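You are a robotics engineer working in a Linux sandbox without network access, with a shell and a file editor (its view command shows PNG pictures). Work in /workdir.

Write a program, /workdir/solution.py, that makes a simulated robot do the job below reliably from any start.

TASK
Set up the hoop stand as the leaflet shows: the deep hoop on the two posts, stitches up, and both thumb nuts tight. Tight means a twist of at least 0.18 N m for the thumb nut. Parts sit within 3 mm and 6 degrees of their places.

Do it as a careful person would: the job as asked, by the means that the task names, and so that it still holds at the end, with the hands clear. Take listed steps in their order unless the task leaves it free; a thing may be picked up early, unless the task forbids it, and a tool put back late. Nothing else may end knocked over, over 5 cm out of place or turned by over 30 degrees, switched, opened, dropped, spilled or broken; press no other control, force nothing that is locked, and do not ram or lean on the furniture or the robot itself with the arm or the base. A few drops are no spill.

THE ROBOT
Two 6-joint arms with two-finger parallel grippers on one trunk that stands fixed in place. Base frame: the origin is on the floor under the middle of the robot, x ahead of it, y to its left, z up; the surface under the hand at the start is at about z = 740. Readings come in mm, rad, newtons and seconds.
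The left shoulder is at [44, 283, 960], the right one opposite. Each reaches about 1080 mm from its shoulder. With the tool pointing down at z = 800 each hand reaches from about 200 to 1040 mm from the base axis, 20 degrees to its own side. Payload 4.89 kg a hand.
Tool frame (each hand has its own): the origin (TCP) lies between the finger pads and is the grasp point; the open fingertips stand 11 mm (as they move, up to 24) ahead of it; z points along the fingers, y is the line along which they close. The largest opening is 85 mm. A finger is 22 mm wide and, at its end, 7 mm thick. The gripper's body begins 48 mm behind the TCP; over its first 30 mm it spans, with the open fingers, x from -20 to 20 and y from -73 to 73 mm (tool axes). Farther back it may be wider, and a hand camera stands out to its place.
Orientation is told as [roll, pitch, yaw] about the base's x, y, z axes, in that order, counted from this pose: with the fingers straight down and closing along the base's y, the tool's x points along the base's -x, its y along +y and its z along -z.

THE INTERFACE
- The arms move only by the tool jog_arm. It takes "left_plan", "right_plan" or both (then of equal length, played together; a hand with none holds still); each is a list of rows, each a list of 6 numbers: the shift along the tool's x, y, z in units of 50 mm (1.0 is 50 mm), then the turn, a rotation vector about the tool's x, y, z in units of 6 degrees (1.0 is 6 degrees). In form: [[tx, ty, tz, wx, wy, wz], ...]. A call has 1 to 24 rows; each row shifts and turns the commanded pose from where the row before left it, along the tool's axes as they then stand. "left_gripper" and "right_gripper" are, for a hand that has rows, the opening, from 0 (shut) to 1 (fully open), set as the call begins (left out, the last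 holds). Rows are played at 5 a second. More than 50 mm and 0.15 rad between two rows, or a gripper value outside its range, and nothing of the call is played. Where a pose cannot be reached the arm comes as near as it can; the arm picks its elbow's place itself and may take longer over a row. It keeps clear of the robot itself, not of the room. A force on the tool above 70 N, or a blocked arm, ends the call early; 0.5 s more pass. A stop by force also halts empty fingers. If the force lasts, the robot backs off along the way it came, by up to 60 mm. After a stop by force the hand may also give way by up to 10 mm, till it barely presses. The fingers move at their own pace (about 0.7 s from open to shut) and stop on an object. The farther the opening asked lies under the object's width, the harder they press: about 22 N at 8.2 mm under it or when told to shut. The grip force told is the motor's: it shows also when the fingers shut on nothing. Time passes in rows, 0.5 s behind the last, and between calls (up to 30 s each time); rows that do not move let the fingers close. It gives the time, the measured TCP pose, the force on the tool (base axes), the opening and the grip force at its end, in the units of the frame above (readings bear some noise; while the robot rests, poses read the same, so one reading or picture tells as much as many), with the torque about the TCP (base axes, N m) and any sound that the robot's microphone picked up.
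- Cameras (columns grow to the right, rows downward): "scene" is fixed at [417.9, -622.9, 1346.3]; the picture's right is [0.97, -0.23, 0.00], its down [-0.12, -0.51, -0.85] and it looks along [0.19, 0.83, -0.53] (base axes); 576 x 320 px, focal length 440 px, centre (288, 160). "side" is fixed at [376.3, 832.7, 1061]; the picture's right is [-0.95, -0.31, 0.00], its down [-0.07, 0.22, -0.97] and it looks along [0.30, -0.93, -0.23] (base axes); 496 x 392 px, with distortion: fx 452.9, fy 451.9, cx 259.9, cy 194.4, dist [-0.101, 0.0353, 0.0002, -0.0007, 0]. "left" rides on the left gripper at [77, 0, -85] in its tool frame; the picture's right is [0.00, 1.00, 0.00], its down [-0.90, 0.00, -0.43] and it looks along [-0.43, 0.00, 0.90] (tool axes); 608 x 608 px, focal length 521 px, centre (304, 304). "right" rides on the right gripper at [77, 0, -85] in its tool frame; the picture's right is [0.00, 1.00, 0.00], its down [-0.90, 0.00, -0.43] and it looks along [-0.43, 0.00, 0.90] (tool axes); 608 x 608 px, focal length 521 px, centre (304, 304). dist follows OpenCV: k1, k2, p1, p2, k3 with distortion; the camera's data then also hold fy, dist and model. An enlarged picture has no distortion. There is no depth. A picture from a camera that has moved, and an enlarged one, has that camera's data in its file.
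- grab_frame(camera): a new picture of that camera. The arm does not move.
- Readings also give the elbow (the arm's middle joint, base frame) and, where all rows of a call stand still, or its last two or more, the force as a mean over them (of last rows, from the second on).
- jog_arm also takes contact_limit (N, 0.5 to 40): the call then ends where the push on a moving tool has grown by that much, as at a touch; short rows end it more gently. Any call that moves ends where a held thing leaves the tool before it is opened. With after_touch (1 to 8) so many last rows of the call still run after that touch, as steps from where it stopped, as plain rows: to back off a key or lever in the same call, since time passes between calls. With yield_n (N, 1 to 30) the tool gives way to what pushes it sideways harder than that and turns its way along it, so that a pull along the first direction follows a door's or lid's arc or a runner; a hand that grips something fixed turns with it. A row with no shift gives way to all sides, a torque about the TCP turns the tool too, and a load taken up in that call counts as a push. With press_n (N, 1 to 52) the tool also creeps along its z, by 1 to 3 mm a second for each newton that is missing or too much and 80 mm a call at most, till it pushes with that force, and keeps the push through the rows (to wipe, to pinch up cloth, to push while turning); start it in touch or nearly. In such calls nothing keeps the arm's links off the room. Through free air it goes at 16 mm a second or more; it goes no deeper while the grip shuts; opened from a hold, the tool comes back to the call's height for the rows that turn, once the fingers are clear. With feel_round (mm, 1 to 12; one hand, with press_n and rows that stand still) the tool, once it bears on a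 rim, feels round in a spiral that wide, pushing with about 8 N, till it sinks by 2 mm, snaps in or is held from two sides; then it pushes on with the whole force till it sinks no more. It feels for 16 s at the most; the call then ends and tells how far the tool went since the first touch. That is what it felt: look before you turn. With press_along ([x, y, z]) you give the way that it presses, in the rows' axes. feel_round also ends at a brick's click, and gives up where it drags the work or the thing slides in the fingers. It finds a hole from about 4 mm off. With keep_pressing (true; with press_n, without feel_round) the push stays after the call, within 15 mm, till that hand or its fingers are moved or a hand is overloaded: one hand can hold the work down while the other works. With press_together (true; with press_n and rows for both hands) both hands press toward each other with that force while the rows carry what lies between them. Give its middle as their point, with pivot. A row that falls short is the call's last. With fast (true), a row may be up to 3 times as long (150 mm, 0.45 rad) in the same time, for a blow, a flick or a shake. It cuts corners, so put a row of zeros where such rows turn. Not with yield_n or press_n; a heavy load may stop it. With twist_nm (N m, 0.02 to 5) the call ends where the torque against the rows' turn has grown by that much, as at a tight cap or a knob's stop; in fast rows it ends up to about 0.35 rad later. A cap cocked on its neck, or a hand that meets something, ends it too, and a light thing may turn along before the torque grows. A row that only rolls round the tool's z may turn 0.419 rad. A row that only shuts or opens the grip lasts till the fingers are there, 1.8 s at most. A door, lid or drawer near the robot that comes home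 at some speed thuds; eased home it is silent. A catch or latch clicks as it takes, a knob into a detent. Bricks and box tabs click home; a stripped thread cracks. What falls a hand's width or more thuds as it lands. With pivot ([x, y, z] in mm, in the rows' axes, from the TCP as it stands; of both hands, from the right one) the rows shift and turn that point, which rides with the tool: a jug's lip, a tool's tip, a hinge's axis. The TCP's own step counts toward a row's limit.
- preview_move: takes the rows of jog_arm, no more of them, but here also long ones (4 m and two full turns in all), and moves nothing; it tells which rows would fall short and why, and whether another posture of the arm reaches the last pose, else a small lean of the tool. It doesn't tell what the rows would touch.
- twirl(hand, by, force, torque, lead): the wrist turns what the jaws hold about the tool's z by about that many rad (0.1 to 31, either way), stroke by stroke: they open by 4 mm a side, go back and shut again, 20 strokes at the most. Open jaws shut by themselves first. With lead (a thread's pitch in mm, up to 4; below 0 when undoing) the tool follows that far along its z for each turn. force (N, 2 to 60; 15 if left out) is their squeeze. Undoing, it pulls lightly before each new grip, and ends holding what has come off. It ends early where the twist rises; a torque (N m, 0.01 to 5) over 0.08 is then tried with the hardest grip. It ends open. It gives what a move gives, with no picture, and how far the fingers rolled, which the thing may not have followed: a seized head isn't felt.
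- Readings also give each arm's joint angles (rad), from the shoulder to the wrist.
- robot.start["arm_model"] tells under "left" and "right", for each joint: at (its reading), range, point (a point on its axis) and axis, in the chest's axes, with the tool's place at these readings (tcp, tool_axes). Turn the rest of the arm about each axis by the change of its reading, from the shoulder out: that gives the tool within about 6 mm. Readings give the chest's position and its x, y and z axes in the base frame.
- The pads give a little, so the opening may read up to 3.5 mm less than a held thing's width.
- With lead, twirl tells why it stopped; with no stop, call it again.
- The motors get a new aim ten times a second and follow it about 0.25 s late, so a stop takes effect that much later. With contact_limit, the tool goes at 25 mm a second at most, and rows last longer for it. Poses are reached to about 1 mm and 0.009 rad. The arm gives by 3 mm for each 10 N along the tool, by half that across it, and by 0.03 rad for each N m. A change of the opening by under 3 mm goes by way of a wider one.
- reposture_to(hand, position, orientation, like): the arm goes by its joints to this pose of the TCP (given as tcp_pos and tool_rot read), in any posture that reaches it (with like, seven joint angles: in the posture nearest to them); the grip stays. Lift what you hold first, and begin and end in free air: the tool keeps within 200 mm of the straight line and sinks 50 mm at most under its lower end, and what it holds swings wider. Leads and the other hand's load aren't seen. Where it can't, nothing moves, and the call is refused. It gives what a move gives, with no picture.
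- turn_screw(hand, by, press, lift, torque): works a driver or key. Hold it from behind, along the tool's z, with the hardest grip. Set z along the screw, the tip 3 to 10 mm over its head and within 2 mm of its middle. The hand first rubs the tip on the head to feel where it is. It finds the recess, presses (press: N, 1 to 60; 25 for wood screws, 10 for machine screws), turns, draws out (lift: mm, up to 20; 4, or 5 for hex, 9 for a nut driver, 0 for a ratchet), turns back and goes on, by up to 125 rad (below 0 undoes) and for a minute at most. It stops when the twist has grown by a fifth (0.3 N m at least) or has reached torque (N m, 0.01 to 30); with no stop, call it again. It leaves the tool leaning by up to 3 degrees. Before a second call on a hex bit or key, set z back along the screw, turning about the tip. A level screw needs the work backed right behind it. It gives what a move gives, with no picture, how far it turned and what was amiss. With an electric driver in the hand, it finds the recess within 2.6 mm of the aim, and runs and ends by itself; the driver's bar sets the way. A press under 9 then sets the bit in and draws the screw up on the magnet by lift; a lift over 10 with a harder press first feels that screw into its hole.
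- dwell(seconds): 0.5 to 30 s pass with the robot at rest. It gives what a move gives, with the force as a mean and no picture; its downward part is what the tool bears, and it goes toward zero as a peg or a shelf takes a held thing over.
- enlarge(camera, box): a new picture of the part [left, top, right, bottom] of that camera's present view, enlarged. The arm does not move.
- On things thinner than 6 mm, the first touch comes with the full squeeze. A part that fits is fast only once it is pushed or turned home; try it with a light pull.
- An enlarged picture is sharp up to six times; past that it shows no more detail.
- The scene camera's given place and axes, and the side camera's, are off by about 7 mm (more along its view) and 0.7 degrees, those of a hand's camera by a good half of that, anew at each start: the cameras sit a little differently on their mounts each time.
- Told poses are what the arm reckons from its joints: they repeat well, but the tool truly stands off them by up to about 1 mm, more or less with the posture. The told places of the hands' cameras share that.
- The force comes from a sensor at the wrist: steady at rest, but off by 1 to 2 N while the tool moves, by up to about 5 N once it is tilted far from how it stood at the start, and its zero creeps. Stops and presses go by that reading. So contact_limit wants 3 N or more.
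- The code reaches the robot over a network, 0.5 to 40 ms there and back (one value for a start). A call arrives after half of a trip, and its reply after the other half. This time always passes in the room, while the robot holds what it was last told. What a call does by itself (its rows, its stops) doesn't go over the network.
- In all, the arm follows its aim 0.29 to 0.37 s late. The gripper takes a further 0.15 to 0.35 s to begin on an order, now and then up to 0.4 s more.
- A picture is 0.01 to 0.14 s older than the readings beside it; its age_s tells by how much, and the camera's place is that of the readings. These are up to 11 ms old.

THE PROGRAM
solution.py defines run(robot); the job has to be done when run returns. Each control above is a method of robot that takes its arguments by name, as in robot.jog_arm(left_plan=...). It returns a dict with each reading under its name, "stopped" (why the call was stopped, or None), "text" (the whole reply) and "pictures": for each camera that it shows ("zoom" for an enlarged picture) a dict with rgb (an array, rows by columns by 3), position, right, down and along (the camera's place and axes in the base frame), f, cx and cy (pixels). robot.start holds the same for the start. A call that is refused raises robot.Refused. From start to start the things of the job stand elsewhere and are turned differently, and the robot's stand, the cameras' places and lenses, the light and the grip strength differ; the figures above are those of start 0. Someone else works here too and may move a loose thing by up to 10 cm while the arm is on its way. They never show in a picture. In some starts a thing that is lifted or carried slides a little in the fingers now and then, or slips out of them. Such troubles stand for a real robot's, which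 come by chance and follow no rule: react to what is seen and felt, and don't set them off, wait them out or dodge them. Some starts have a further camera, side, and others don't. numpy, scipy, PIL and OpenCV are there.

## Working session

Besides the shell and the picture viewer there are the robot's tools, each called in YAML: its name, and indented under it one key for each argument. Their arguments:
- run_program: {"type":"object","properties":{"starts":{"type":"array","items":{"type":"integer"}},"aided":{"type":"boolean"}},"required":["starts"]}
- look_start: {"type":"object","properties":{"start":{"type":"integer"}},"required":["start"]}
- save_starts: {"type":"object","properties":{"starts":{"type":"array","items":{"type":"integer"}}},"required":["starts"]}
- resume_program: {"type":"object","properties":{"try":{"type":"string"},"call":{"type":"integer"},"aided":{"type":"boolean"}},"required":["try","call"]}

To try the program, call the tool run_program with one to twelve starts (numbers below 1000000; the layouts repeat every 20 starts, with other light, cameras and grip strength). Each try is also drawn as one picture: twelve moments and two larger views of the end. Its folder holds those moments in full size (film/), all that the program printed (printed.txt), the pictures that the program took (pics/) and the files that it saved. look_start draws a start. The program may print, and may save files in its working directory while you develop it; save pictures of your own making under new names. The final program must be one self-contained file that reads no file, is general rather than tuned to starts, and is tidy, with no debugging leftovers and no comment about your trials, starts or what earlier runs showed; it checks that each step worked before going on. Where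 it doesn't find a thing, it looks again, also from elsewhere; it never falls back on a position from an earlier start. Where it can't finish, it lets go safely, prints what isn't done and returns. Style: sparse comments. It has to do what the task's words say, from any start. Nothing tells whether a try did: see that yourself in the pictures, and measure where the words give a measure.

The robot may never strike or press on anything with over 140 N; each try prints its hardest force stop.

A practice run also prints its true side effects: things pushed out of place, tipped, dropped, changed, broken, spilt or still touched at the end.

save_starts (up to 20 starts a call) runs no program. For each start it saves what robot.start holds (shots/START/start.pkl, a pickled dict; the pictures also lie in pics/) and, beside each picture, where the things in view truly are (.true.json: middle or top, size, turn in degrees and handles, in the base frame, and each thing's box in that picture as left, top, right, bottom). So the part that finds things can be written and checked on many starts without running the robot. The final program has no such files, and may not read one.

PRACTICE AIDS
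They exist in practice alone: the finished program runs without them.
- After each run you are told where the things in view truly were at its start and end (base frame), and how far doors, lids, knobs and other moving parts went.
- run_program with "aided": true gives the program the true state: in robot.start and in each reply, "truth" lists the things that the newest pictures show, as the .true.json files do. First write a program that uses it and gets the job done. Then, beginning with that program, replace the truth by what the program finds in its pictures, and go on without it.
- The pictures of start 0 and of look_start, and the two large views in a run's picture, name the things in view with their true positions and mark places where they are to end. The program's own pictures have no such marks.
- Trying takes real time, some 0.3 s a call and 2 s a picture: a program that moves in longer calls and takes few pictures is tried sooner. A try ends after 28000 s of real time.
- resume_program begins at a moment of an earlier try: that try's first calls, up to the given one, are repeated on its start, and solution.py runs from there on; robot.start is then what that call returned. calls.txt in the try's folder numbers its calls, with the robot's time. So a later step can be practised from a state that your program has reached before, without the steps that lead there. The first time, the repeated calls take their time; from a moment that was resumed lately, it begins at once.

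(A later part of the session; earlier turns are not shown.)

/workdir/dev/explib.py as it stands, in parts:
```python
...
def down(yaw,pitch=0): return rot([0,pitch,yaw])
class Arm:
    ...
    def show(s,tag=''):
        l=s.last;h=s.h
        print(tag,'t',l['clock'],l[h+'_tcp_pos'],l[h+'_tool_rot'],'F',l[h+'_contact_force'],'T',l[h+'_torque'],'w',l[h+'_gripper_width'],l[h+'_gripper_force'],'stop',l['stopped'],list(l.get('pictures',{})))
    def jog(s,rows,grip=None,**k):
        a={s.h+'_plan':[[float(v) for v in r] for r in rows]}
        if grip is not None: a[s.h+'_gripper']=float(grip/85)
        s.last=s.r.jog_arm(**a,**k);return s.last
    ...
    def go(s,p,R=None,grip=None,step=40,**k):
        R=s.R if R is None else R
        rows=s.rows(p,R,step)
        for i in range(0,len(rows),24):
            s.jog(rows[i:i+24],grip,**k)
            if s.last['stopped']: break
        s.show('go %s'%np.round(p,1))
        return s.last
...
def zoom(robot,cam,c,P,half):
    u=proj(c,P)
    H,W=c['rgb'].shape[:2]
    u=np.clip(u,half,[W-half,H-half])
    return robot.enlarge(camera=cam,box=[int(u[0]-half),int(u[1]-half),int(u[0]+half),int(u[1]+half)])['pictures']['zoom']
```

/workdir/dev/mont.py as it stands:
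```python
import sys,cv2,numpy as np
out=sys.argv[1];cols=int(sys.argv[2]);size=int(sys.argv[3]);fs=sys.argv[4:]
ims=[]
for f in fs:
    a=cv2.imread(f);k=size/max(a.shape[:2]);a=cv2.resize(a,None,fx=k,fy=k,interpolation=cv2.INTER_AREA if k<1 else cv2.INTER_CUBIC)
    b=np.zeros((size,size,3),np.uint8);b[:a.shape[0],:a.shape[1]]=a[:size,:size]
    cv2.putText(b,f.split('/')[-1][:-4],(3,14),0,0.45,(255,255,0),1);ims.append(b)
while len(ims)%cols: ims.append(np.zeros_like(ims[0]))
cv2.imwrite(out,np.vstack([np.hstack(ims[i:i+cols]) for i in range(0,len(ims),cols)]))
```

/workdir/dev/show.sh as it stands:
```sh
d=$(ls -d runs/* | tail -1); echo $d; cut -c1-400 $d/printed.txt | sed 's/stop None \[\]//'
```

resume_program:
  try: "005_start0"
  call: 57
  aided: true

```text
start 0: the program ran to its end; ended at 150 s after 44 calls; force stops 0; side effects: hs post0 is still touched; picture: runs/006_start0/film.png
truly, at the start (base frame, mm): hoop stand base middle [733.0, 15.0, 755.0], turned -86.0 degrees; square post middle [575.0, 118.0, 803.0], turned -90.0 degrees; square post middle [575.0, 62.0, 803.0], turned -90.0 degrees; deep embroidery hoop middle [663.0, 236.0, 748.0], turned -10.0 degrees; thumb nut middle [629.0, 21.0, 747.0], turned 81.0 degrees; thumb nut middle [639.0, -48.0, 747.0], turned 84.0 degrees; bearing ring middle [565.0, -310.0, 745.0], turned -90.0 degrees; notched arm middle [690.0, -227.0, 750.0], turned 180.0 degrees; notched arm middle [690.0, -169.0, 750.0], turned -180.0 degrees; bearing ring middle [565.0, -380.0, 745.0], turned -90.0 degrees; swift knob middle [565.0, -453.0, 752.0], turned -90.0 degrees; swift foot middle [735.0, -395.0, 789.0], turned -90.0 degrees; red tape gun middle [714.0, 452.0, 769.0],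 turned 10.0 degrees
truly, at the end (base frame, mm): hoop stand base middle [733.0, 15.0, 755.0], turned -86.0 degrees; square post middle [726.0, 103.0, 813.0], turned 4.0 degrees; square post middle [740.0, -72.0, 813.0], turned -176.0 degrees; deep embroidery hoop middle [739.0, 16.0, 863.0], turned -86.0 degrees; thumb nut middle [629.0, 21.0, 747.0], turned 81.0 degrees; thumb nut middle [639.0, -48.0, 747.0], turned 84.0 degrees; bearing ring middle [565.0, -310.0, 745.0], turned -90.0 degrees; hoop stand leaflet middle [942.0, 130.0, 873.0], turned -92.0 degrees; notched arm middle [690.0, -227.0, 750.0], turned 180.0 degrees; bearing ring middle [565.0, -380.0, 745.0], turned -90.0 degrees; notched arm middle [690.0, -169.0, 750.0], turned -180.0 degrees; swift knob middle [565.0, -453.0, 752.0], turned -90.0 degrees; swift foot middle [735.0, -395.0, 789.0], turned -90.0 degrees; swift peg middle [585.0, -575.0, 786.0], turned -90.0 degrees; swift peg middle [635.0, -575.0, 786.0], turned -90.0 degrees; red tape gun middle [714.0, 452.0, 769.0], turned 10.0 degrees
truly, parts that move: brown carton back bottom flap turns from 90 (shut) to 0 (open) degrees: 0 at the start, 0 to 0 on the way, 0 at the end; brown carton back wall turns from 90 (shut) to 0 (open) degrees: 178 at the start, 178 to 178 on the way, 178 at the end
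9.0, -48.0, 747.0], 'size': [28.0, 27.0, 14.0], 'yaw': 84.0, 'tilt': 0, 'foot_top_z': [740.0, 754.0]}]
twirl t 139.2 [726.4, 103.3, 900.5] [0.003, -0.004, 0.0] F [-0.2, 1.3, 0.7] T [-0.18, -0.04, 0.01] w 0.0 17.9 stop the jaws are shut, and hold nothing []
   | ['fingers rolled: 0.0', 'strokes: 0', 'stopped: the jaws are shut, and hold nothing'] ['stopped', 'text', 'clock', 'fingers rolled', 'strokes', 'truth', 'pictures']
[{'name': 'thumb nut', 'centre': [629.0, 21.0, 747.0], 'size': [28.0, 27.0, 14.0], 'yaw': 81.0, 'tilt': 0, 'foot_top_z': [740.0, 754.0]}, {'name': 'thumb nut', 'centre': [639.0, -48.0, 747.0], 'size': [28.0, 27.0, 14.0], 'yaw': 84.0, 'tilt': 0, 'foot_top_z': [740.0, 754.0]}]
twirl t 142.5 [726.4, 103.3, 900.5] [0.003, -0.004, 0.0] F [0.0, 1.0, 0.6] T [-0.15, -0.01, 0.01] w 0.0 18.1 stop the jaws are shut, and hold nothing []
   | ['fingers rolled: 0.0', 'strokes: 0', 'stopped: the jaws are shut, and hold nothing'] ['stopped', 'text', 'clock', 'fingers rolled', 'strokes', 'truth', 'pictures']
[{'name': 'thumb nut', 'centre': [629.0, 21.0, 747.0], 'size': [28.0, 27.0, 14.0], 'yaw': 81.0, 'tilt': 0, 'foot_top_z': [740.0, 754.0]}, {'name': 'thumb nut', 'centre': [639.0, -48.0, 747.0], 'size': [28.0, 27.0, 14.0], 'yaw': 84.0, 'tilt': 0, 'foot_top_z': [740.0, 754.0]}]
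twirl t 145.7 [726.4, 103.3, 900.5] [0.003, -0.004, 0.0] F [-0.1, 1.1, 0.6] T [-0.16, -0.01, 0.01] w 0.0 17.8 stop the jaws are shut, and hold nothing []
   | ['fingers rolled: 0.0', 'strokes: 0', 'stopped: the jaws are shut, and hold nothing'] ['stopped', 'text', 'clock', 'fingers rolled', 'strokes', 'truth', 'pictures']
[{'name': 'thumb nut', 'centre': [629.0, 21.0, 747.0], 'size': [28.0, 27.0, 14.0], 'yaw': 81.0, 'tilt': 0, 'foot_top_z': [740.0, 754.0]}, {'name': 'thumb nut', 'centre': [639.0, -48.0, 747.0], 'size': [28.0, 27.0, 14.0], 'yaw': 84.0, 'tilt': 0, 'foot_top_z': [740.0, 754.0]}]
twirl t 148.9 [726.4, 103.3, 900.5] [0.003, -0.004, 0.0] F [0.2, 1.0, 0.6] T [-0.14, 0.01, 0.02] w 0.0 17.3 stop the jaws are shut, and hold nothing []
   | ['fingers rolled: 0.0', 'strokes: 0', 'stopped: the jaws are shut, and hold nothing'] ['stopped', 'text', 'clock', 'fingers rolled', 'strokes', 'truth', 'pictures']
[{'name': 'thumb nut', 'centre': [629.0, 21.0, 747.0], 'size': [28.0, 27.0, 14.0], 'yaw': 81.0, 'tilt': 0, 'foot_top_z': [740.0, 754.0]}, {'name': 'thumb nut', 'centre': [639.0, -48.0, 747.0], 'size': [28.0, 27.0, 14.0], 'yaw': 84.0, 'tilt': 0, 'foot_top_z': [740.0, 754.0]}]
```

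```bash
cd /workdir; bash dev/show.sh; d=$(ls -d runs/* | tail -1); python3 dev/mont.py dev/v.png 4 400 $(ls $d/pics/*.png | grep -v -e /000_ -e side | head -16)
```

```text
runs/006_start0
go [726.   99.1 930. ] t 110.8 [726.6, 99.7, 930.0] [0.0, -0.004, -1.489] F [-0.1, 1.0, 0.3] T [-0.09, -0.01, 0.01] w 24.1 21.7 
go [726.   99.1 910. ] t 111.7 [726.1, 99.3, 909.8] [0.002, 0.007, -1.487] F [0.3, 1.5, -0.2] T [-0.16, 0.06, 0.02] w 24.1 21.6 
go [726.   99.1 875. ] t 115.8 [725.9, 99.2, 881.5] [-0.002, 0.0, -1.487] F [-0.3, 0.9, 1.1] T [-0.08, -0.05, 0.0] w 24.1 21.7 stop stopped in row 18 (left hand): the force on the tool changed by as much as was asked; the commanded pose now lies on the row's line, as far along as the tool got []
[{'name': 'deep embroidery hoop', 'centre': [738.0, 17.0, 864.0], 'size': [202.0, 143.0, 17.0], 'yaw': -85.0, 'tilt': 0, 'foot_top_z': [855.0, 872.0]}]
go [726.   99.1 950. ] t 119.4 [725.6, 99.4, 949.7] [-0.002, 0.0, -1.496] F [-0.1, 1.3, -0.6] T [-0.18, 0.0, 0.0] w 45.5 0.1 
[{'name': 'deep embroidery hoop', 'centre': [738.0, 16.0, 863.0], 'size': [202.0, 143.0, 17.0], 'yaw': -86.0, 'tilt': 0, 'foot_top_z': [855.0, 872.0]}]
go [629.  21. 950.] t 124.3 [629.6, 20.0, 950.7] [0.0, -0.001, 0.002] F [-0.4, 1.3, 0.4] T [-0.17, -0.05, 0.01] w 45.5 0.0 
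go [629.  21. 800.] t 125.8 [628.8, 20.9, 799.9] [0.0, 0.0, 0.0] F [-0.1, 1.2, 0.2] T [-0.17, -0.02, 0.01] w 45.5 0.2 
go [629.  21. 768.] t 127.6 [628.6, 20.8, 781.4] [-0.002, -0.009, 0.0] F [0.0, 1.2, 1.7] T [-0.13, -0.05, 0.05] w 45.5 0.0 stop stopped in row 1 (left hand): the force on the tool changed by as much as was asked; the commanded pose now lies on the row's line, as far along as the tool got []
shut t 129.3 [628.8, 21.1, 781.7] [-0.002, -0.002, -0.002] F [-1.4, 0.2, 3.4] T [-0.04, -0.26, -0.02] w 0.0 18.3 
go [629.  21. 950.] t 131.0 [629.7, 21.1, 949.0] [-0.005, 0.005, 0.0] F [0.1, 1.2, -0.5] T [-0.16, 0.02, -0.01] w 0.0 17.6 
go [725.7 103.4 950. ] t 132.5 [725.4, 104.1, 950.2] [0.004, 0.006, 0.0] F [0.4, 0.9, 0.3] T [-0.13, 0.04, 0.01] w 0.0 17.4 
go [725.7 103.4 915. ] t 133.4 [726.1, 103.1, 914.9] [0.003, -0.002, 0.0] F [0.3, 0.8, -0.3] T [-0.11, 0.05, 0.03] w 0.0 18.3 
go [725.7 103.4 890. ] t 136.0 [726.4, 103.3, 900.5] [0.003, -0.004, 0.0] F [-0.5, 0.9, 0.6] T [-0.12, -0.06, 0.02] w 0.0 18.2 stop stopped in row 10 (left hand): the force on the tool changed by as much as was asked; the commanded pose now lies on the row's line, as far along as the tool got []
[{'name': 'thumb nut', 'centre': [629.0, 21.0, 747.0], 'size': [28.0, 27.0, 14.0], 'yaw': 81.0, 'tilt': 0, 'foot_top_z': [740.0, 754.0]}, {'name': 'thumb nut', 'centre': [639.0, -48.0, 747.0], 'size': [28.0, 27.0, 14.0], 'yaw': 84.0, 'tilt': 0, 'foot_top_z': [740.0, 754.0]}]
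twirl t 139.2 [726.4, 103.3, 900.5] [0.003, -0.004, 0.0] F [-0.2, 1.3, 0.7] T [-0.18, -0.04, 0.01] w 0.0 17.9 stop the jaws are shut, and hold nothing []
   | ['fingers rolled: 0.0', 'strokes: 0', 'stopped: the jaws are shut, and hold nothing'] ['stopped', 'text', 'clock', 'fingers rolled', 'strokes', 'truth', 'pictures']
[{'name': 'thumb nut', 'centre': [629.0, 21.0, 747.0], 'size': [28.0, 27.0, 14.0], 'yaw': 81.0, 'tilt': 0, 'foot_top_z': [740.0, 754.0]}, {'name': 'thumb nut', 'centre': [639.0, -48.0, 747.0], 'size': [28.0, 27.0, 14.0], 'yaw': 84.0, 'tilt': 0, 'foot_top_z': [740.0, 754.0]}]
twirl t 142.5 [726.4, 103.3, 900.5] [0.003, -0.004, 0.0] F [0.0, 1.0, 0.6] T [-0.15, -0.01, 0.01] w 0.0 18.1 stop the jaws are shut, and hold nothing []
   | ['fingers rolled: 0.0', 'strokes: 0', 'stopped: the jaws are shut, and hold nothing'] ['stopped', 'text', 'clock', 'fingers rolled', 'strokes', 'truth', 'pictures']
[{'name': 'thumb nut', 'centre': [629.0, 21.0, 747.0], 'size': [28.0, 27.0, 14.0], 'yaw': 81.0, 'tilt': 0, 'foot_top_z': [740.0, 754.0]}, {'name': 'thumb nut', 'centre': [639.0, -48.0, 747.0], 'size': [28.0, 27.0, 14.0], 'yaw': 84.0, 'tilt': 0, 'foot_top_z': [740.0, 754.0]}]
twirl t 145.7 [726.4, 103.3, 900.5] [0.003, -0.004, 0.0] F [-0.1, 1.1, 0.6] T [-0.16, -0.01, 0.01] w 0.0 17.8 stop the jaws are shut, and hold nothing []
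   | ['fingers rolled: 0.0', 'strokes: 0', 'stopped: the jaws are shut, and hold nothing'] ['stopped', 'text', 'clock', 'fingers rolled', 'strokes', 'truth', 'pictures']
[{'name': 'thumb nut', 'centre': [629.0, 21.0, 747.0], 'size': [28.0, 27.0, 14.0], 'yaw': 81.0, 'tilt': 0, 'foot_top_z': [740.0, 754.0]}, {'name': 'thumb nut', 'centre': [639.0, -48.0, 747.0], 'size': [28.0, 27.0, 14.0], 'yaw': 84.0, 'tilt': 0, 'foot_top_z': [740.0, 754.0]}]
twirl t 148.9 [726.4, 103.3, 900.5] [0.003, -0.004, 0.0] F [0.2, 1.0, 0.6] T [-0.14, 0.01, 0.02] w 0.0 17.3 stop the jaws are shut, and hold nothing []
   | ['fingers rolled: 0.0', 'strokes: 0', 'stopped: the jaws are shut, and hold nothing'] ['stopped', 'text', 'clock', 'fingers rolled', 'strokes', 'truth', 'pictures']
[{'name': 'thumb nut', 'centre': [629.0, 21.0, 747.0], 'size': [28.0, 27.0, 14.0], 'yaw': 81.0, 'tilt': 0, 'foot_top_z': [740.0, 754.0]}, {'name': 'thumb nut', 'centre': [639.0, -48.0, 747.0], 'size': [28.0, 27.0, 14.0], 'yaw': 84.0, 'tilt': 0, 'foot_top_z': [740.0, 754.0]}]
```

View /workdir/dev/v.png

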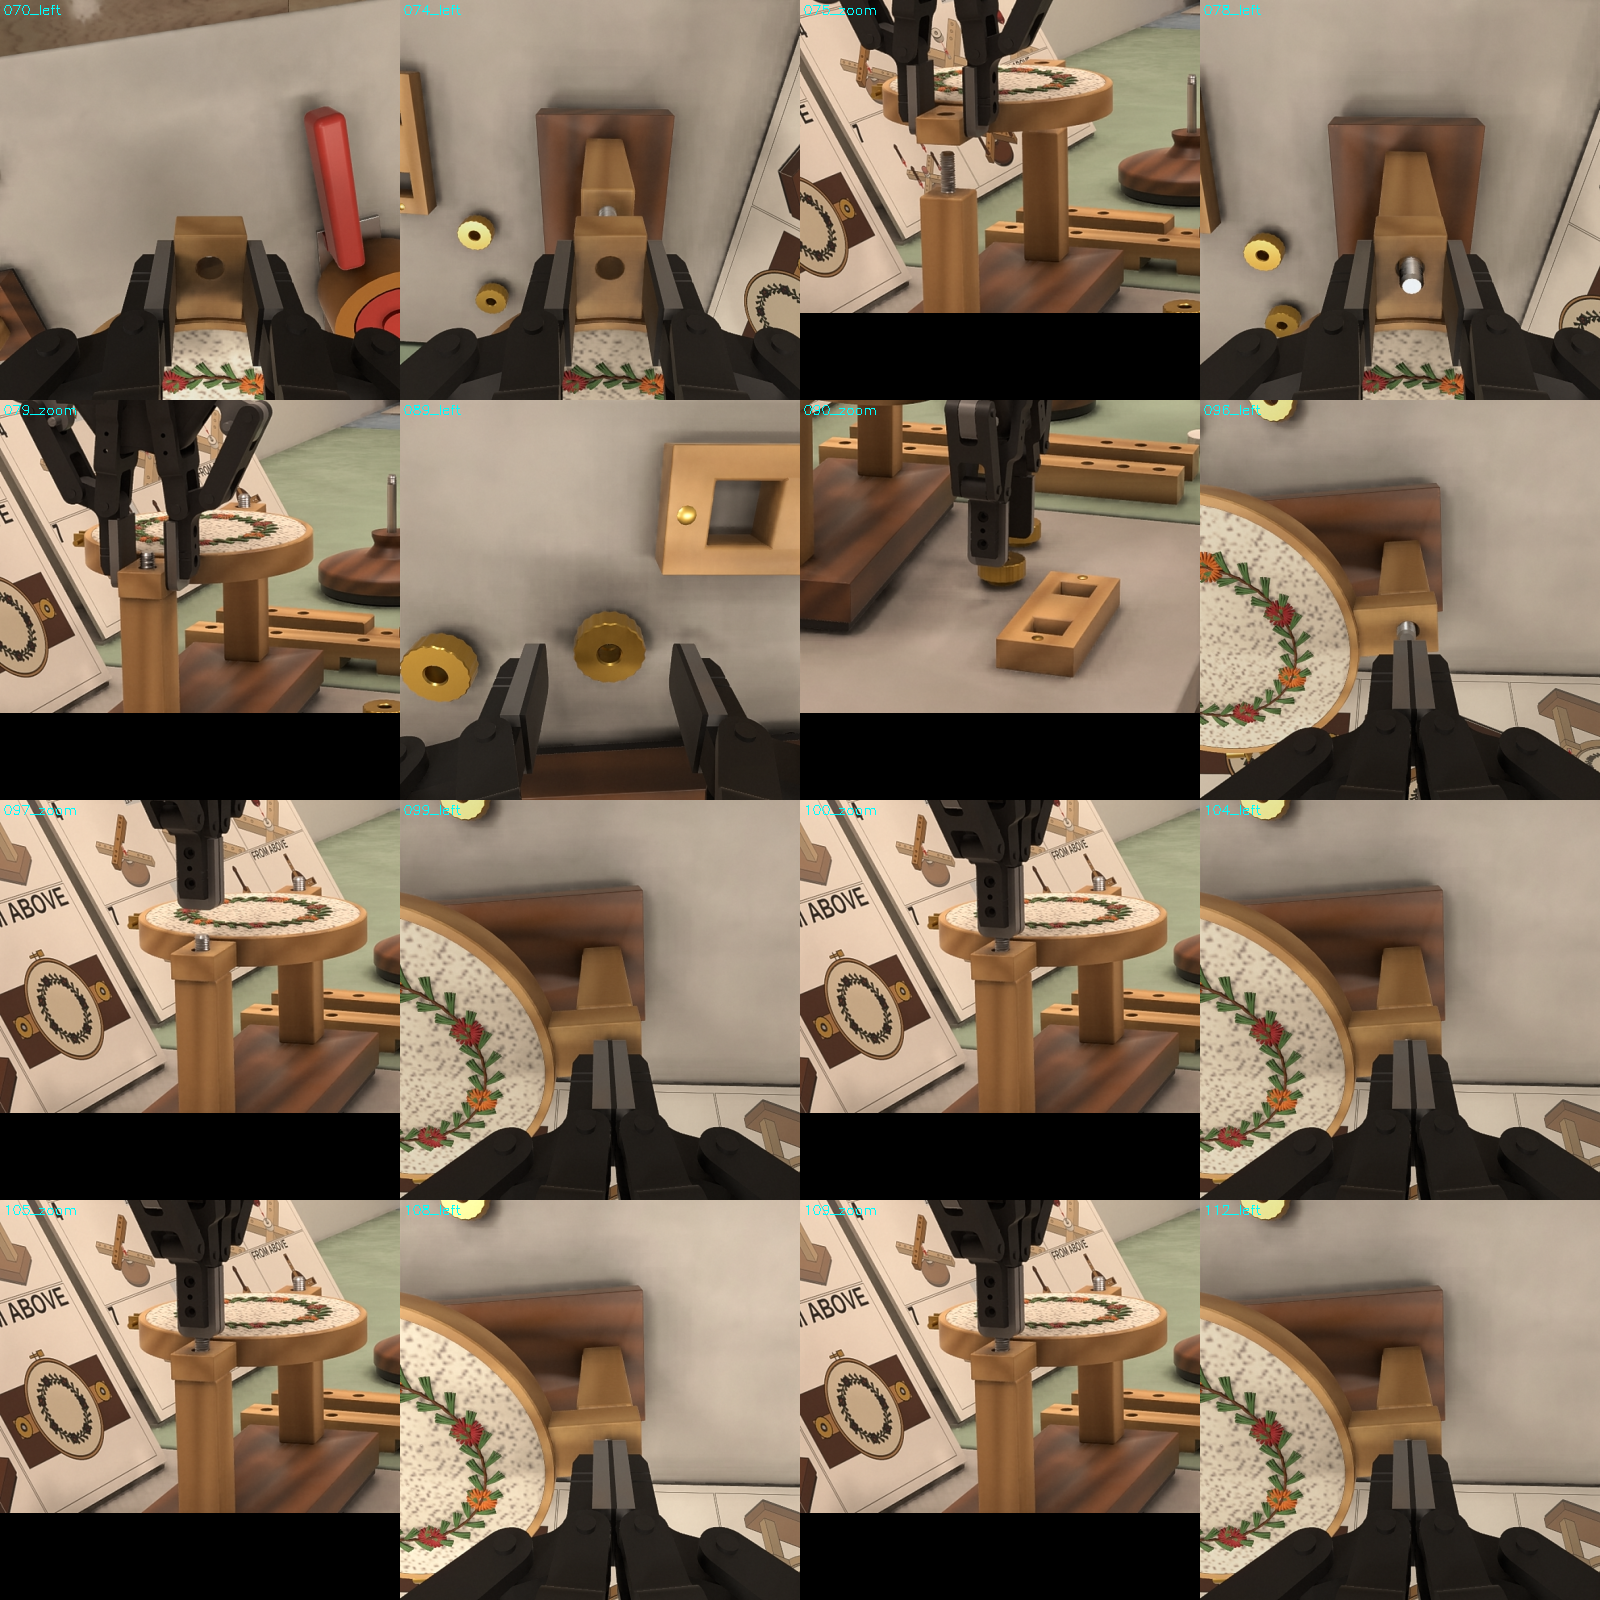

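```bash
cd /workdir; grep -n -m12 -E '^(6[5-9]|7[0-9]) ' runs/006_start0/calls.txt | tr '\n' ';'; cat dev/explib.py > solution.py; cat >> solution.py <<'E'
def extra(r):
    print('   |',[l for l in r['text'].split('\n') if not l.startswith(('left_','right_','chest','clock','left joints','right joints'))])
def run(robot):
    L=Arm(robot,'left');Rr=Arm(robot,'right')
    side=robot.grab_frame(camera='side')['pictures']['side']
    def snap(A,P,half=45):
        t=robot.grab_frame(camera=A.h)['truth'];zoom(robot,'side',side,P,half);return t
    def truth(n): return [(t['centre'],t['yaw'],t['tilt']) for t in robot.dwell(seconds=.5)['truth'] if t['name']==n]
    s=np.array([725.9,103.3])
    n=[629,21];T=down(0,-0.4)
    L.go([600,21,950],T,grip=45);g=np.array([*n,749])-T[:,2]*17
    L.go(g-T[:,2]*150,T);L.go(g-T[:,2]*30,T);L.go(g,T,contact_limit=5);L.jog([[0]*6],0);L.show('shut')
    g2=g+[-80,-40,0];L.go(g+[0,0,20],T);L.go(g2+[0,0,20],T);L.go(g2,T,contact_limit=4);L.jog([[0]*6],45);L.go(g2+[0,0,50],down(0))
    n=truth('thumb nut');print(n);n=min(n)[0][:2]
    L.go([*n,800],down(0));L.go([*n,768],down(0),contact_limit=5);snap(L,[*n,760])
    L.jog([[0]*6],0);L.show('shut')
    L.go([*n,950],down(0));L.go([*s,950],down(0));L.go([*s,915],down(0));snap(L,[*s,870])
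    L.go([*s,890],down(0),contact_limit=4,step=2);snap(L,[*s,870]);print(truth('thumb nut'))
    for k in range(4):
        L.last=robot.twirl(hand='left',by=[6,25,25,10][k],force=15,torque=0.25,lead=1.25);L.show('twirl');extra(L.last);snap(L,[*s,870]);print(truth('thumb nut'))
    print(' '*2500)
E
```

```text
65:65 115.8 s enlarge;66:66 116.9 s dwell;67:67 118.3 s jog_arm;68:68 119.4 s jog_arm;69:69 120.4 s dwell;70:70 121.4 s dwell;71:71 124.3 s jog_arm;72:72 125.8 s jog_arm;73:73 127.6 s jog_arm;74:74 127.6 s grab_frame;75:75 127.7 s enlarge;76:76 129.3 s jog_arm;
```

resume_program:
  try: "006_start0"
  call: 69
  aided: true

```text
start 0: the program ran to its end; ended at 325 s after 42 calls; force stops 0; side effects: none; picture: runs/007_start0/film.png
truly, at the start (base frame, mm): hoop stand base middle [733.0, 15.0, 755.0], turned -86.0 degrees; square post middle [575.0, 118.0, 803.0], turned -90.0 degrees; square post middle [575.0, 62.0, 803.0], turned -90.0 degrees; deep embroidery hoop middle [663.0, 236.0, 748.0], turned -10.0 degrees; thumb nut middle [629.0, 21.0, 747.0], turned 81.0 degrees; thumb nut middle [639.0, -48.0, 747.0], turned 84.0 degrees; bearing ring middle [565.0, -310.0, 745.0], turned -90.0 degrees; notched arm middle [690.0, -227.0, 750.0], turned 180.0 degrees; notched arm middle [690.0, -169.0, 750.0], turned -180.0 degrees; bearing ring middle [565.0, -380.0, 745.0], turned -90.0 degrees; swift knob middle [565.0, -453.0, 752.0], turned -90.0 degrees; swift foot middle [735.0, -395.0, 789.0], turned -90.0 degrees; red tape gun middle [714.0, 452.0, 769.0], turned 10.0 degrees
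truly, at the end (base frame, mm): hoop stand base middle [733.0, 15.0, 755.0], turned -86.0 degrees; square post middle [726.0, 103.0, 813.0], turned 2.0 degrees; square post middle [740.0, -73.0, 813.0], turned -175.0 degrees; deep embroidery hoop middle [738.0, 16.0, 863.0], turned -85.0 degrees; thumb nut middle [726.0, 103.0, 876.0], turned 59.0 degrees; thumb nut middle [639.0, -48.0, 747.0], turned 84.0 degrees; bearing ring middle [565.0, -310.0, 745.0], turned -90.0 degrees; hoop stand leaflet middle [942.0, 130.0, 873.0], turned -92.0 degrees; notched arm middle [690.0, -227.0, 750.0], turned 180.0 degrees; bearing ring middle [565.0, -380.0, 745.0], turned -90.0 degrees; notched arm middle [690.0, -169.0, 750.0], turned -180.0 degrees; swift knob middle [565.0, -453.0, 752.0], turned -90.0 degrees; swift foot middle [735.0, -395.0, 789.0], turned -90.0 degrees; swift peg middle [585.0, -575.0, 786.0], turned -90.0 degrees; swift peg middle [635.0, -575.0, 786.0], turned -90.0 degrees; red tape gun middle [714.0, 452.0, 769.0], turned 10.0 degrees
```

```bash
cd /workdir; bash dev/show.sh | sed 's/the force on the tool changed.*//' | tail -26; d=$(ls -d runs/* | tail -1); python3 dev/mont.py dev/v.png 4 400 $(ls $d/pics/*.png | grep -v -e /000_ -e side | tail -14 | sed -n '1p;3p;5,8p;13,14p')
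```

```text
go [622.4  21.  784.7] t 129.9 [621.9, 21.0, 783.4] [-0.002, -0.398, 0.005] F [0.7, 0.6, 0.3] T [-0.07, 0.14, -0.03] w 27.5 21.7 
go [542.4 -19.  784.7] t 131.2 [542.7, -18.8, 785.2] [0.007, -0.401, -0.007] F [0.5, 0.0, 0.0] T [0.01, 0.11, 0.01] w 27.5 22.1 
go [542.4 -19.  764.7] t 132.9 [542.8, -19.1, 765.8] [-0.002, -0.396, -0.003] F [1.6, 0.7, 1.7] T [-0.07, 0.26, -0.01] w 27.5 22.1 stop stopped in row 1 (left hand): 
go [542.4 -19.  814.7] t 135.5 [542.0, -19.1, 814.7] [0.003, -0.004, 0.002] F [-0.3, 1.7, -0.1] T [-0.24, -0.05, 0.0] w 44.7 0.0 
[([549.0, -19.0, 747.0], 79.0, 0), ([639.0, -48.0, 747.0], 84.0, 0)]
go [549. -19. 800.] t 137.4 [548.6, -19.0, 799.9] [-0.005, 0.0, 0.002] F [-0.3, 0.6, 1.0] T [-0.09, -0.05, 0.02] w 44.7 0.0 
go [549. -19. 768.] t 139.3 [548.8, -19.0, 768.0] [0.003, -0.001, 0.002] F [0.1, 1.3, 0.7] T [-0.18, 0.0, 0.01] w 44.7 0.1 
shut t 141.5 [548.8, -19.0, 767.9] [0.003, -0.001, 0.002] F [0.4, 0.9, 0.5] T [-0.12, 0.08, 0.0] w 27.5 21.6 
go [549. -19. 950.] t 143.2 [549.1, -19.1, 950.3] [0.003, -0.001, 0.002] F [-0.4, 1.3, -0.9] T [-0.17, -0.05, 0.0] w 27.5 21.4 
go [725.9 103.3 950. ] t 145.1 [727.2, 102.8, 948.9] [0.002, 0.004, 0.0] F [0.3, 0.8, -0.3] T [-0.12, 0.01, 0.01] w 27.5 21.7 
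go [725.9 103.3 915. ] t 146.0 [725.6, 102.8, 915.0] [-0.005, 0.0, -0.007] F [1.1, -0.2, -0.6] T [0.05, 0.17, 0.01] w 27.5 21.7 
go [725.9 103.3 890. ] t 148.3 [726.1, 102.9, 904.4] [-0.004, 0.0, -0.006] F [0.2, 1.3, 0.8] T [-0.19, -0.03, 0.03] w 27.5 21.5 stop stopped in row 9 (left hand): 
[([726.0, 103.0, 883.0], 79.0, 0), ([639.0, -48.0, 747.0], 84.0, 0)]
twirl t 169.7 [726.8, 103.0, 903.1] [-0.005, -0.004, -2.857] F [-0.3, 0.3, -0.2] T [-0.04, -0.05, 0.02] w 41.5 0.1 
   | ['fingers rolled: 6.004', 'strokes: 3']
[([726.0, 103.0, 882.0], 95.0, 0), ([639.0, -48.0, 747.0], 84.0, 0)]
twirl t 234.4 [726.4, 102.1, 900.9] [-0.002, 0.005, -2.85] F [0.6, 1.5, 0.3] T [-0.21, 0.08, 0.0] w 41.5 0.0 
   | ['fingers rolled: 15.708', 'strokes: 6']
[([726.0, 103.0, 879.0], -85.0, 0), ([639.0, -48.0, 747.0], 84.0, 0)]
twirl t 300.5 [725.9, 102.8, 897.5] [-0.012, -0.003, -2.842] F [0.6, 0.7, -0.3] T [-0.1, 0.09, 0.01] w 42.0 0.1 
   | ['fingers rolled: 15.708', 'strokes: 6']
[([726.0, 103.0, 876.0], 91.0, 0), ([639.0, -48.0, 747.0], 84.0, 0)]
twirl t 323.5 [726.1, 102.8, 898.0] [0.005, 0.0, -0.25] F [0.2, 0.6, -0.1] T [-0.08, 0.03, 0.01] w 41.2 0.1 stop the twist at the wrist rose to the torque asked for []
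   | ['fingers rolled: 0.314', 'strokes: 2', 'stopped: the twist at the wrist rose to the torque asked for']
[([726.0, 103.0, 876.0], 59.0, 0), ([639.0, -48.0, 747.0], 84.0, 0)]
                                                                                                                                                                                                                                                                                                                                                                                                                
```

View /workdir/dev/v.png

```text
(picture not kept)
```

```bash
cd /workdir; ls . dev runs; tail -22 runs/007_start0/calls.txt | tr '\n' ';'
cat dev/explib.py > solution.py; cat >> solution.py <<'E'
def run(robot):
    L=Arm(robot,'left')
    def truth(): return [(t['name'][:9],t['centre'],t['yaw']) for t in robot.dwell(seconds=.5)['truth'] if t['name'] in('thumb nut','square post','hoop stand base') and t['centre'][1]>0]
    L.jog([[0]*6],0);L.jog([[0]*6]*3);print(L.last['left_torque'][2],L.last['left_tool_rot'][2],truth())
    for k in range(14):
        L.jog([[0,0,0,0,0,0.3 if k<8 else 1]]+[[0]*6]*2);print(L.last['left_torque'][2],L.last['left_tool_rot'][2],L.last['left_gripper_width'],truth()[1:],[l for l in L.last['text'].split('\n') if not l.startswith(('left','right','chest','clock'))])
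E
```

```text
.:
dev
pics
runs
shots
solution.py
start0

dev:
cal0.py
cal1.py
cal_s0.npy
explib.py
lay.py
m0.png
m1.png
m2.png
m3.png
meas.py
mont.py
mot.py
show.sh
v.png
v2.png

runs:
002_start0
003_start0
004_start0
005_start0
006_start0
007_start0
90 146.1 s grab_frame;91 146.1 s enlarge;92 148.3 s jog_arm;93 148.3 s grab_frame;94 148.3 s enlarge;95 149.3 s dwell;96 169.7 s twirl;97 169.7 s grab_frame;98 169.7 s enlarge;99 170.7 s dwell;100 234.4 s twirl;101 234.5 s grab_frame;102 234.5 s enlarge;103 235.5 s dwell;104 300.5 s twirl;105 300.5 s grab_frame;106 300.6 s enlarge;107 301.6 s dwell;108 323.5 s twirl;109 323.5 s grab_frame;110 323.6 s enlarge;111 324.6 s dwell;
```

resume_program:
  try: "007_start0"
  call: 111
  aided: true

```text
start 0: the program ran to its end; ended at 360 s after 31 calls; force stops 0; side effects: hs nut0 is still touched; picture: runs/008_start0/film.png
truly, at the start (base frame, mm): hoop stand base middle [733.0, 15.0, 755.0], turned -86.0 degrees; square post middle [575.0, 118.0, 803.0], turned -90.0 degrees; square post middle [575.0, 62.0, 803.0], turned -90.0 degrees; deep embroidery hoop middle [663.0, 236.0, 748.0], turned -10.0 degrees; thumb nut middle [629.0, 21.0, 747.0], turned 81.0 degrees; thumb nut middle [639.0, -48.0, 747.0], turned 84.0 degrees; bearing ring middle [565.0, -310.0, 745.0], turned -90.0 degrees; notched arm middle [690.0, -227.0, 750.0], turned 180.0 degrees; notched arm middle [690.0, -169.0, 750.0], turned -180.0 degrees; bearing ring middle [565.0, -380.0, 745.0], turned -90.0 degrees; swift knob middle [565.0, -453.0, 752.0], turned -90.0 degrees; swift foot middle [735.0, -395.0, 789.0], turned -90.0 degrees; red tape gun middle [714.0, 452.0, 769.0], turned 10.0 degrees
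truly, at the end (base frame, mm): hoop stand base middle [733.0, 15.0, 755.0], turned -86.0 degrees; square post middle [726.0, 103.0, 814.0], turned 1.0 degrees; square post middle [739.0, -73.0, 814.0], turned -175.0 degrees; deep embroidery hoop middle [737.0, 16.0, 863.0], turned -86.0 degrees; thumb nut middle [726.0, 103.0, 876.0], turned 54.0 degrees; thumb nut middle [639.0, -48.0, 747.0], turned 84.0 degrees; bearing ring middle [565.0, -310.0, 745.0], turned -90.0 degrees; hoop stand leaflet middle [942.0, 130.0, 873.0], turned -92.0 degrees; notched arm middle [690.0, -227.0, 750.0], turned 180.0 degrees; bearing ring middle [565.0, -380.0, 745.0], turned -90.0 degrees; notched arm middle [690.0, -169.0, 750.0], turned -180.0 degrees; swift knob middle [565.0, -453.0, 752.0], turned -90.0 degrees; swift foot middle [735.0, -395.0, 789.0], turned -90.0 degrees; swift peg middle [585.0, -575.0, 786.0], turned -90.0 degrees; swift peg middle [635.0, -575.0, 786.0], turned -90.0 degrees; red tape gun middle [714.0, 452.0, 769.0], turned 10.0 degrees
0.02 -0.248 [('hoop stan', [733.0, 15.0, 755.0], -86.0), ('square po', [726.0, 103.0, 813.0], 2.0), ('thumb nut', [726.0, 103.0, 876.0], 59.0)]
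0.27 -0.272 26.7 [('square po', [726.0, 103.0, 814.0], 1.0), ('thumb nut', [726.0, 103.0, 876.0], 58.0)] []
0.27 -0.302 26.7 [('square po', [726.0, 103.0, 814.0], 1.0), ('thumb nut', [726.0, 103.0, 876.0], 58.0)] []
0.27 -0.339 27.3 [('square po', [726.0, 103.0, 814.0], 1.0), ('thumb nut', [726.0, 103.0, 876.0], 57.0)] []
0.25 -0.37 27.3 [('square po', [726.0, 103.0, 814.0], 1.0), ('thumb nut', [726.0, 103.0, 876.0], 57.0)] []
0.23 -0.4 27.5 [('square po', [726.0, 103.0, 814.0], 1.0), ('thumb nut', [726.0, 103.0, 876.0], 56.0)] []
0.22 -0.43 27.5 [('square po', [726.0, 103.0, 814.0], 1.0), ('thumb nut', [726.0, 103.0, 876.0], 56.0)] []
0.21 -0.463 27.5 [('square po', [726.0, 103.0, 814.0], 1.0), ('thumb nut', [726.0, 103.0, 876.0], 56.0)] []
0.2 -0.494 27.5 [('square po', [726.0, 103.0, 814.0], 1.0), ('thumb nut', [726.0, 103.0, 876.0], 55.0)] []
0.15 -0.599 28.1 [('square po', [726.0, 103.0, 814.0], 2.0), ('thumb nut', [726.0, 103.0, 876.0], 55.0)] []
0.09 -0.712 27.5 [('square po', [726.0, 103.0, 813.0], 2.0), ('thumb nut', [726.0, 103.0, 876.0], 55.0)] []
0.02 -0.813 27.3 [('square po', [726.0, 103.0, 813.0], 2.0), ('thumb nut', [726.0, 103.0, 876.0], 56.0)] []
0.15 -0.916 26.4 [('square po', [726.0, 103.0, 814.0], 2.0), ('thumb nut', [726.0, 103.0, 876.0], 55.0)] []
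0.28 -1.019 27.3 [('square po', [726.0, 103.0, 814.0], 1.0), ('thumb nut', [726.0, 103.0, 876.0], 55.0)] []
0.2 -1.122 27.5 [('square po', [726.0, 103.0, 814.0], 1.0), ('thumb nut', [726.0, 103.0, 876.0], 54.0)] []
```

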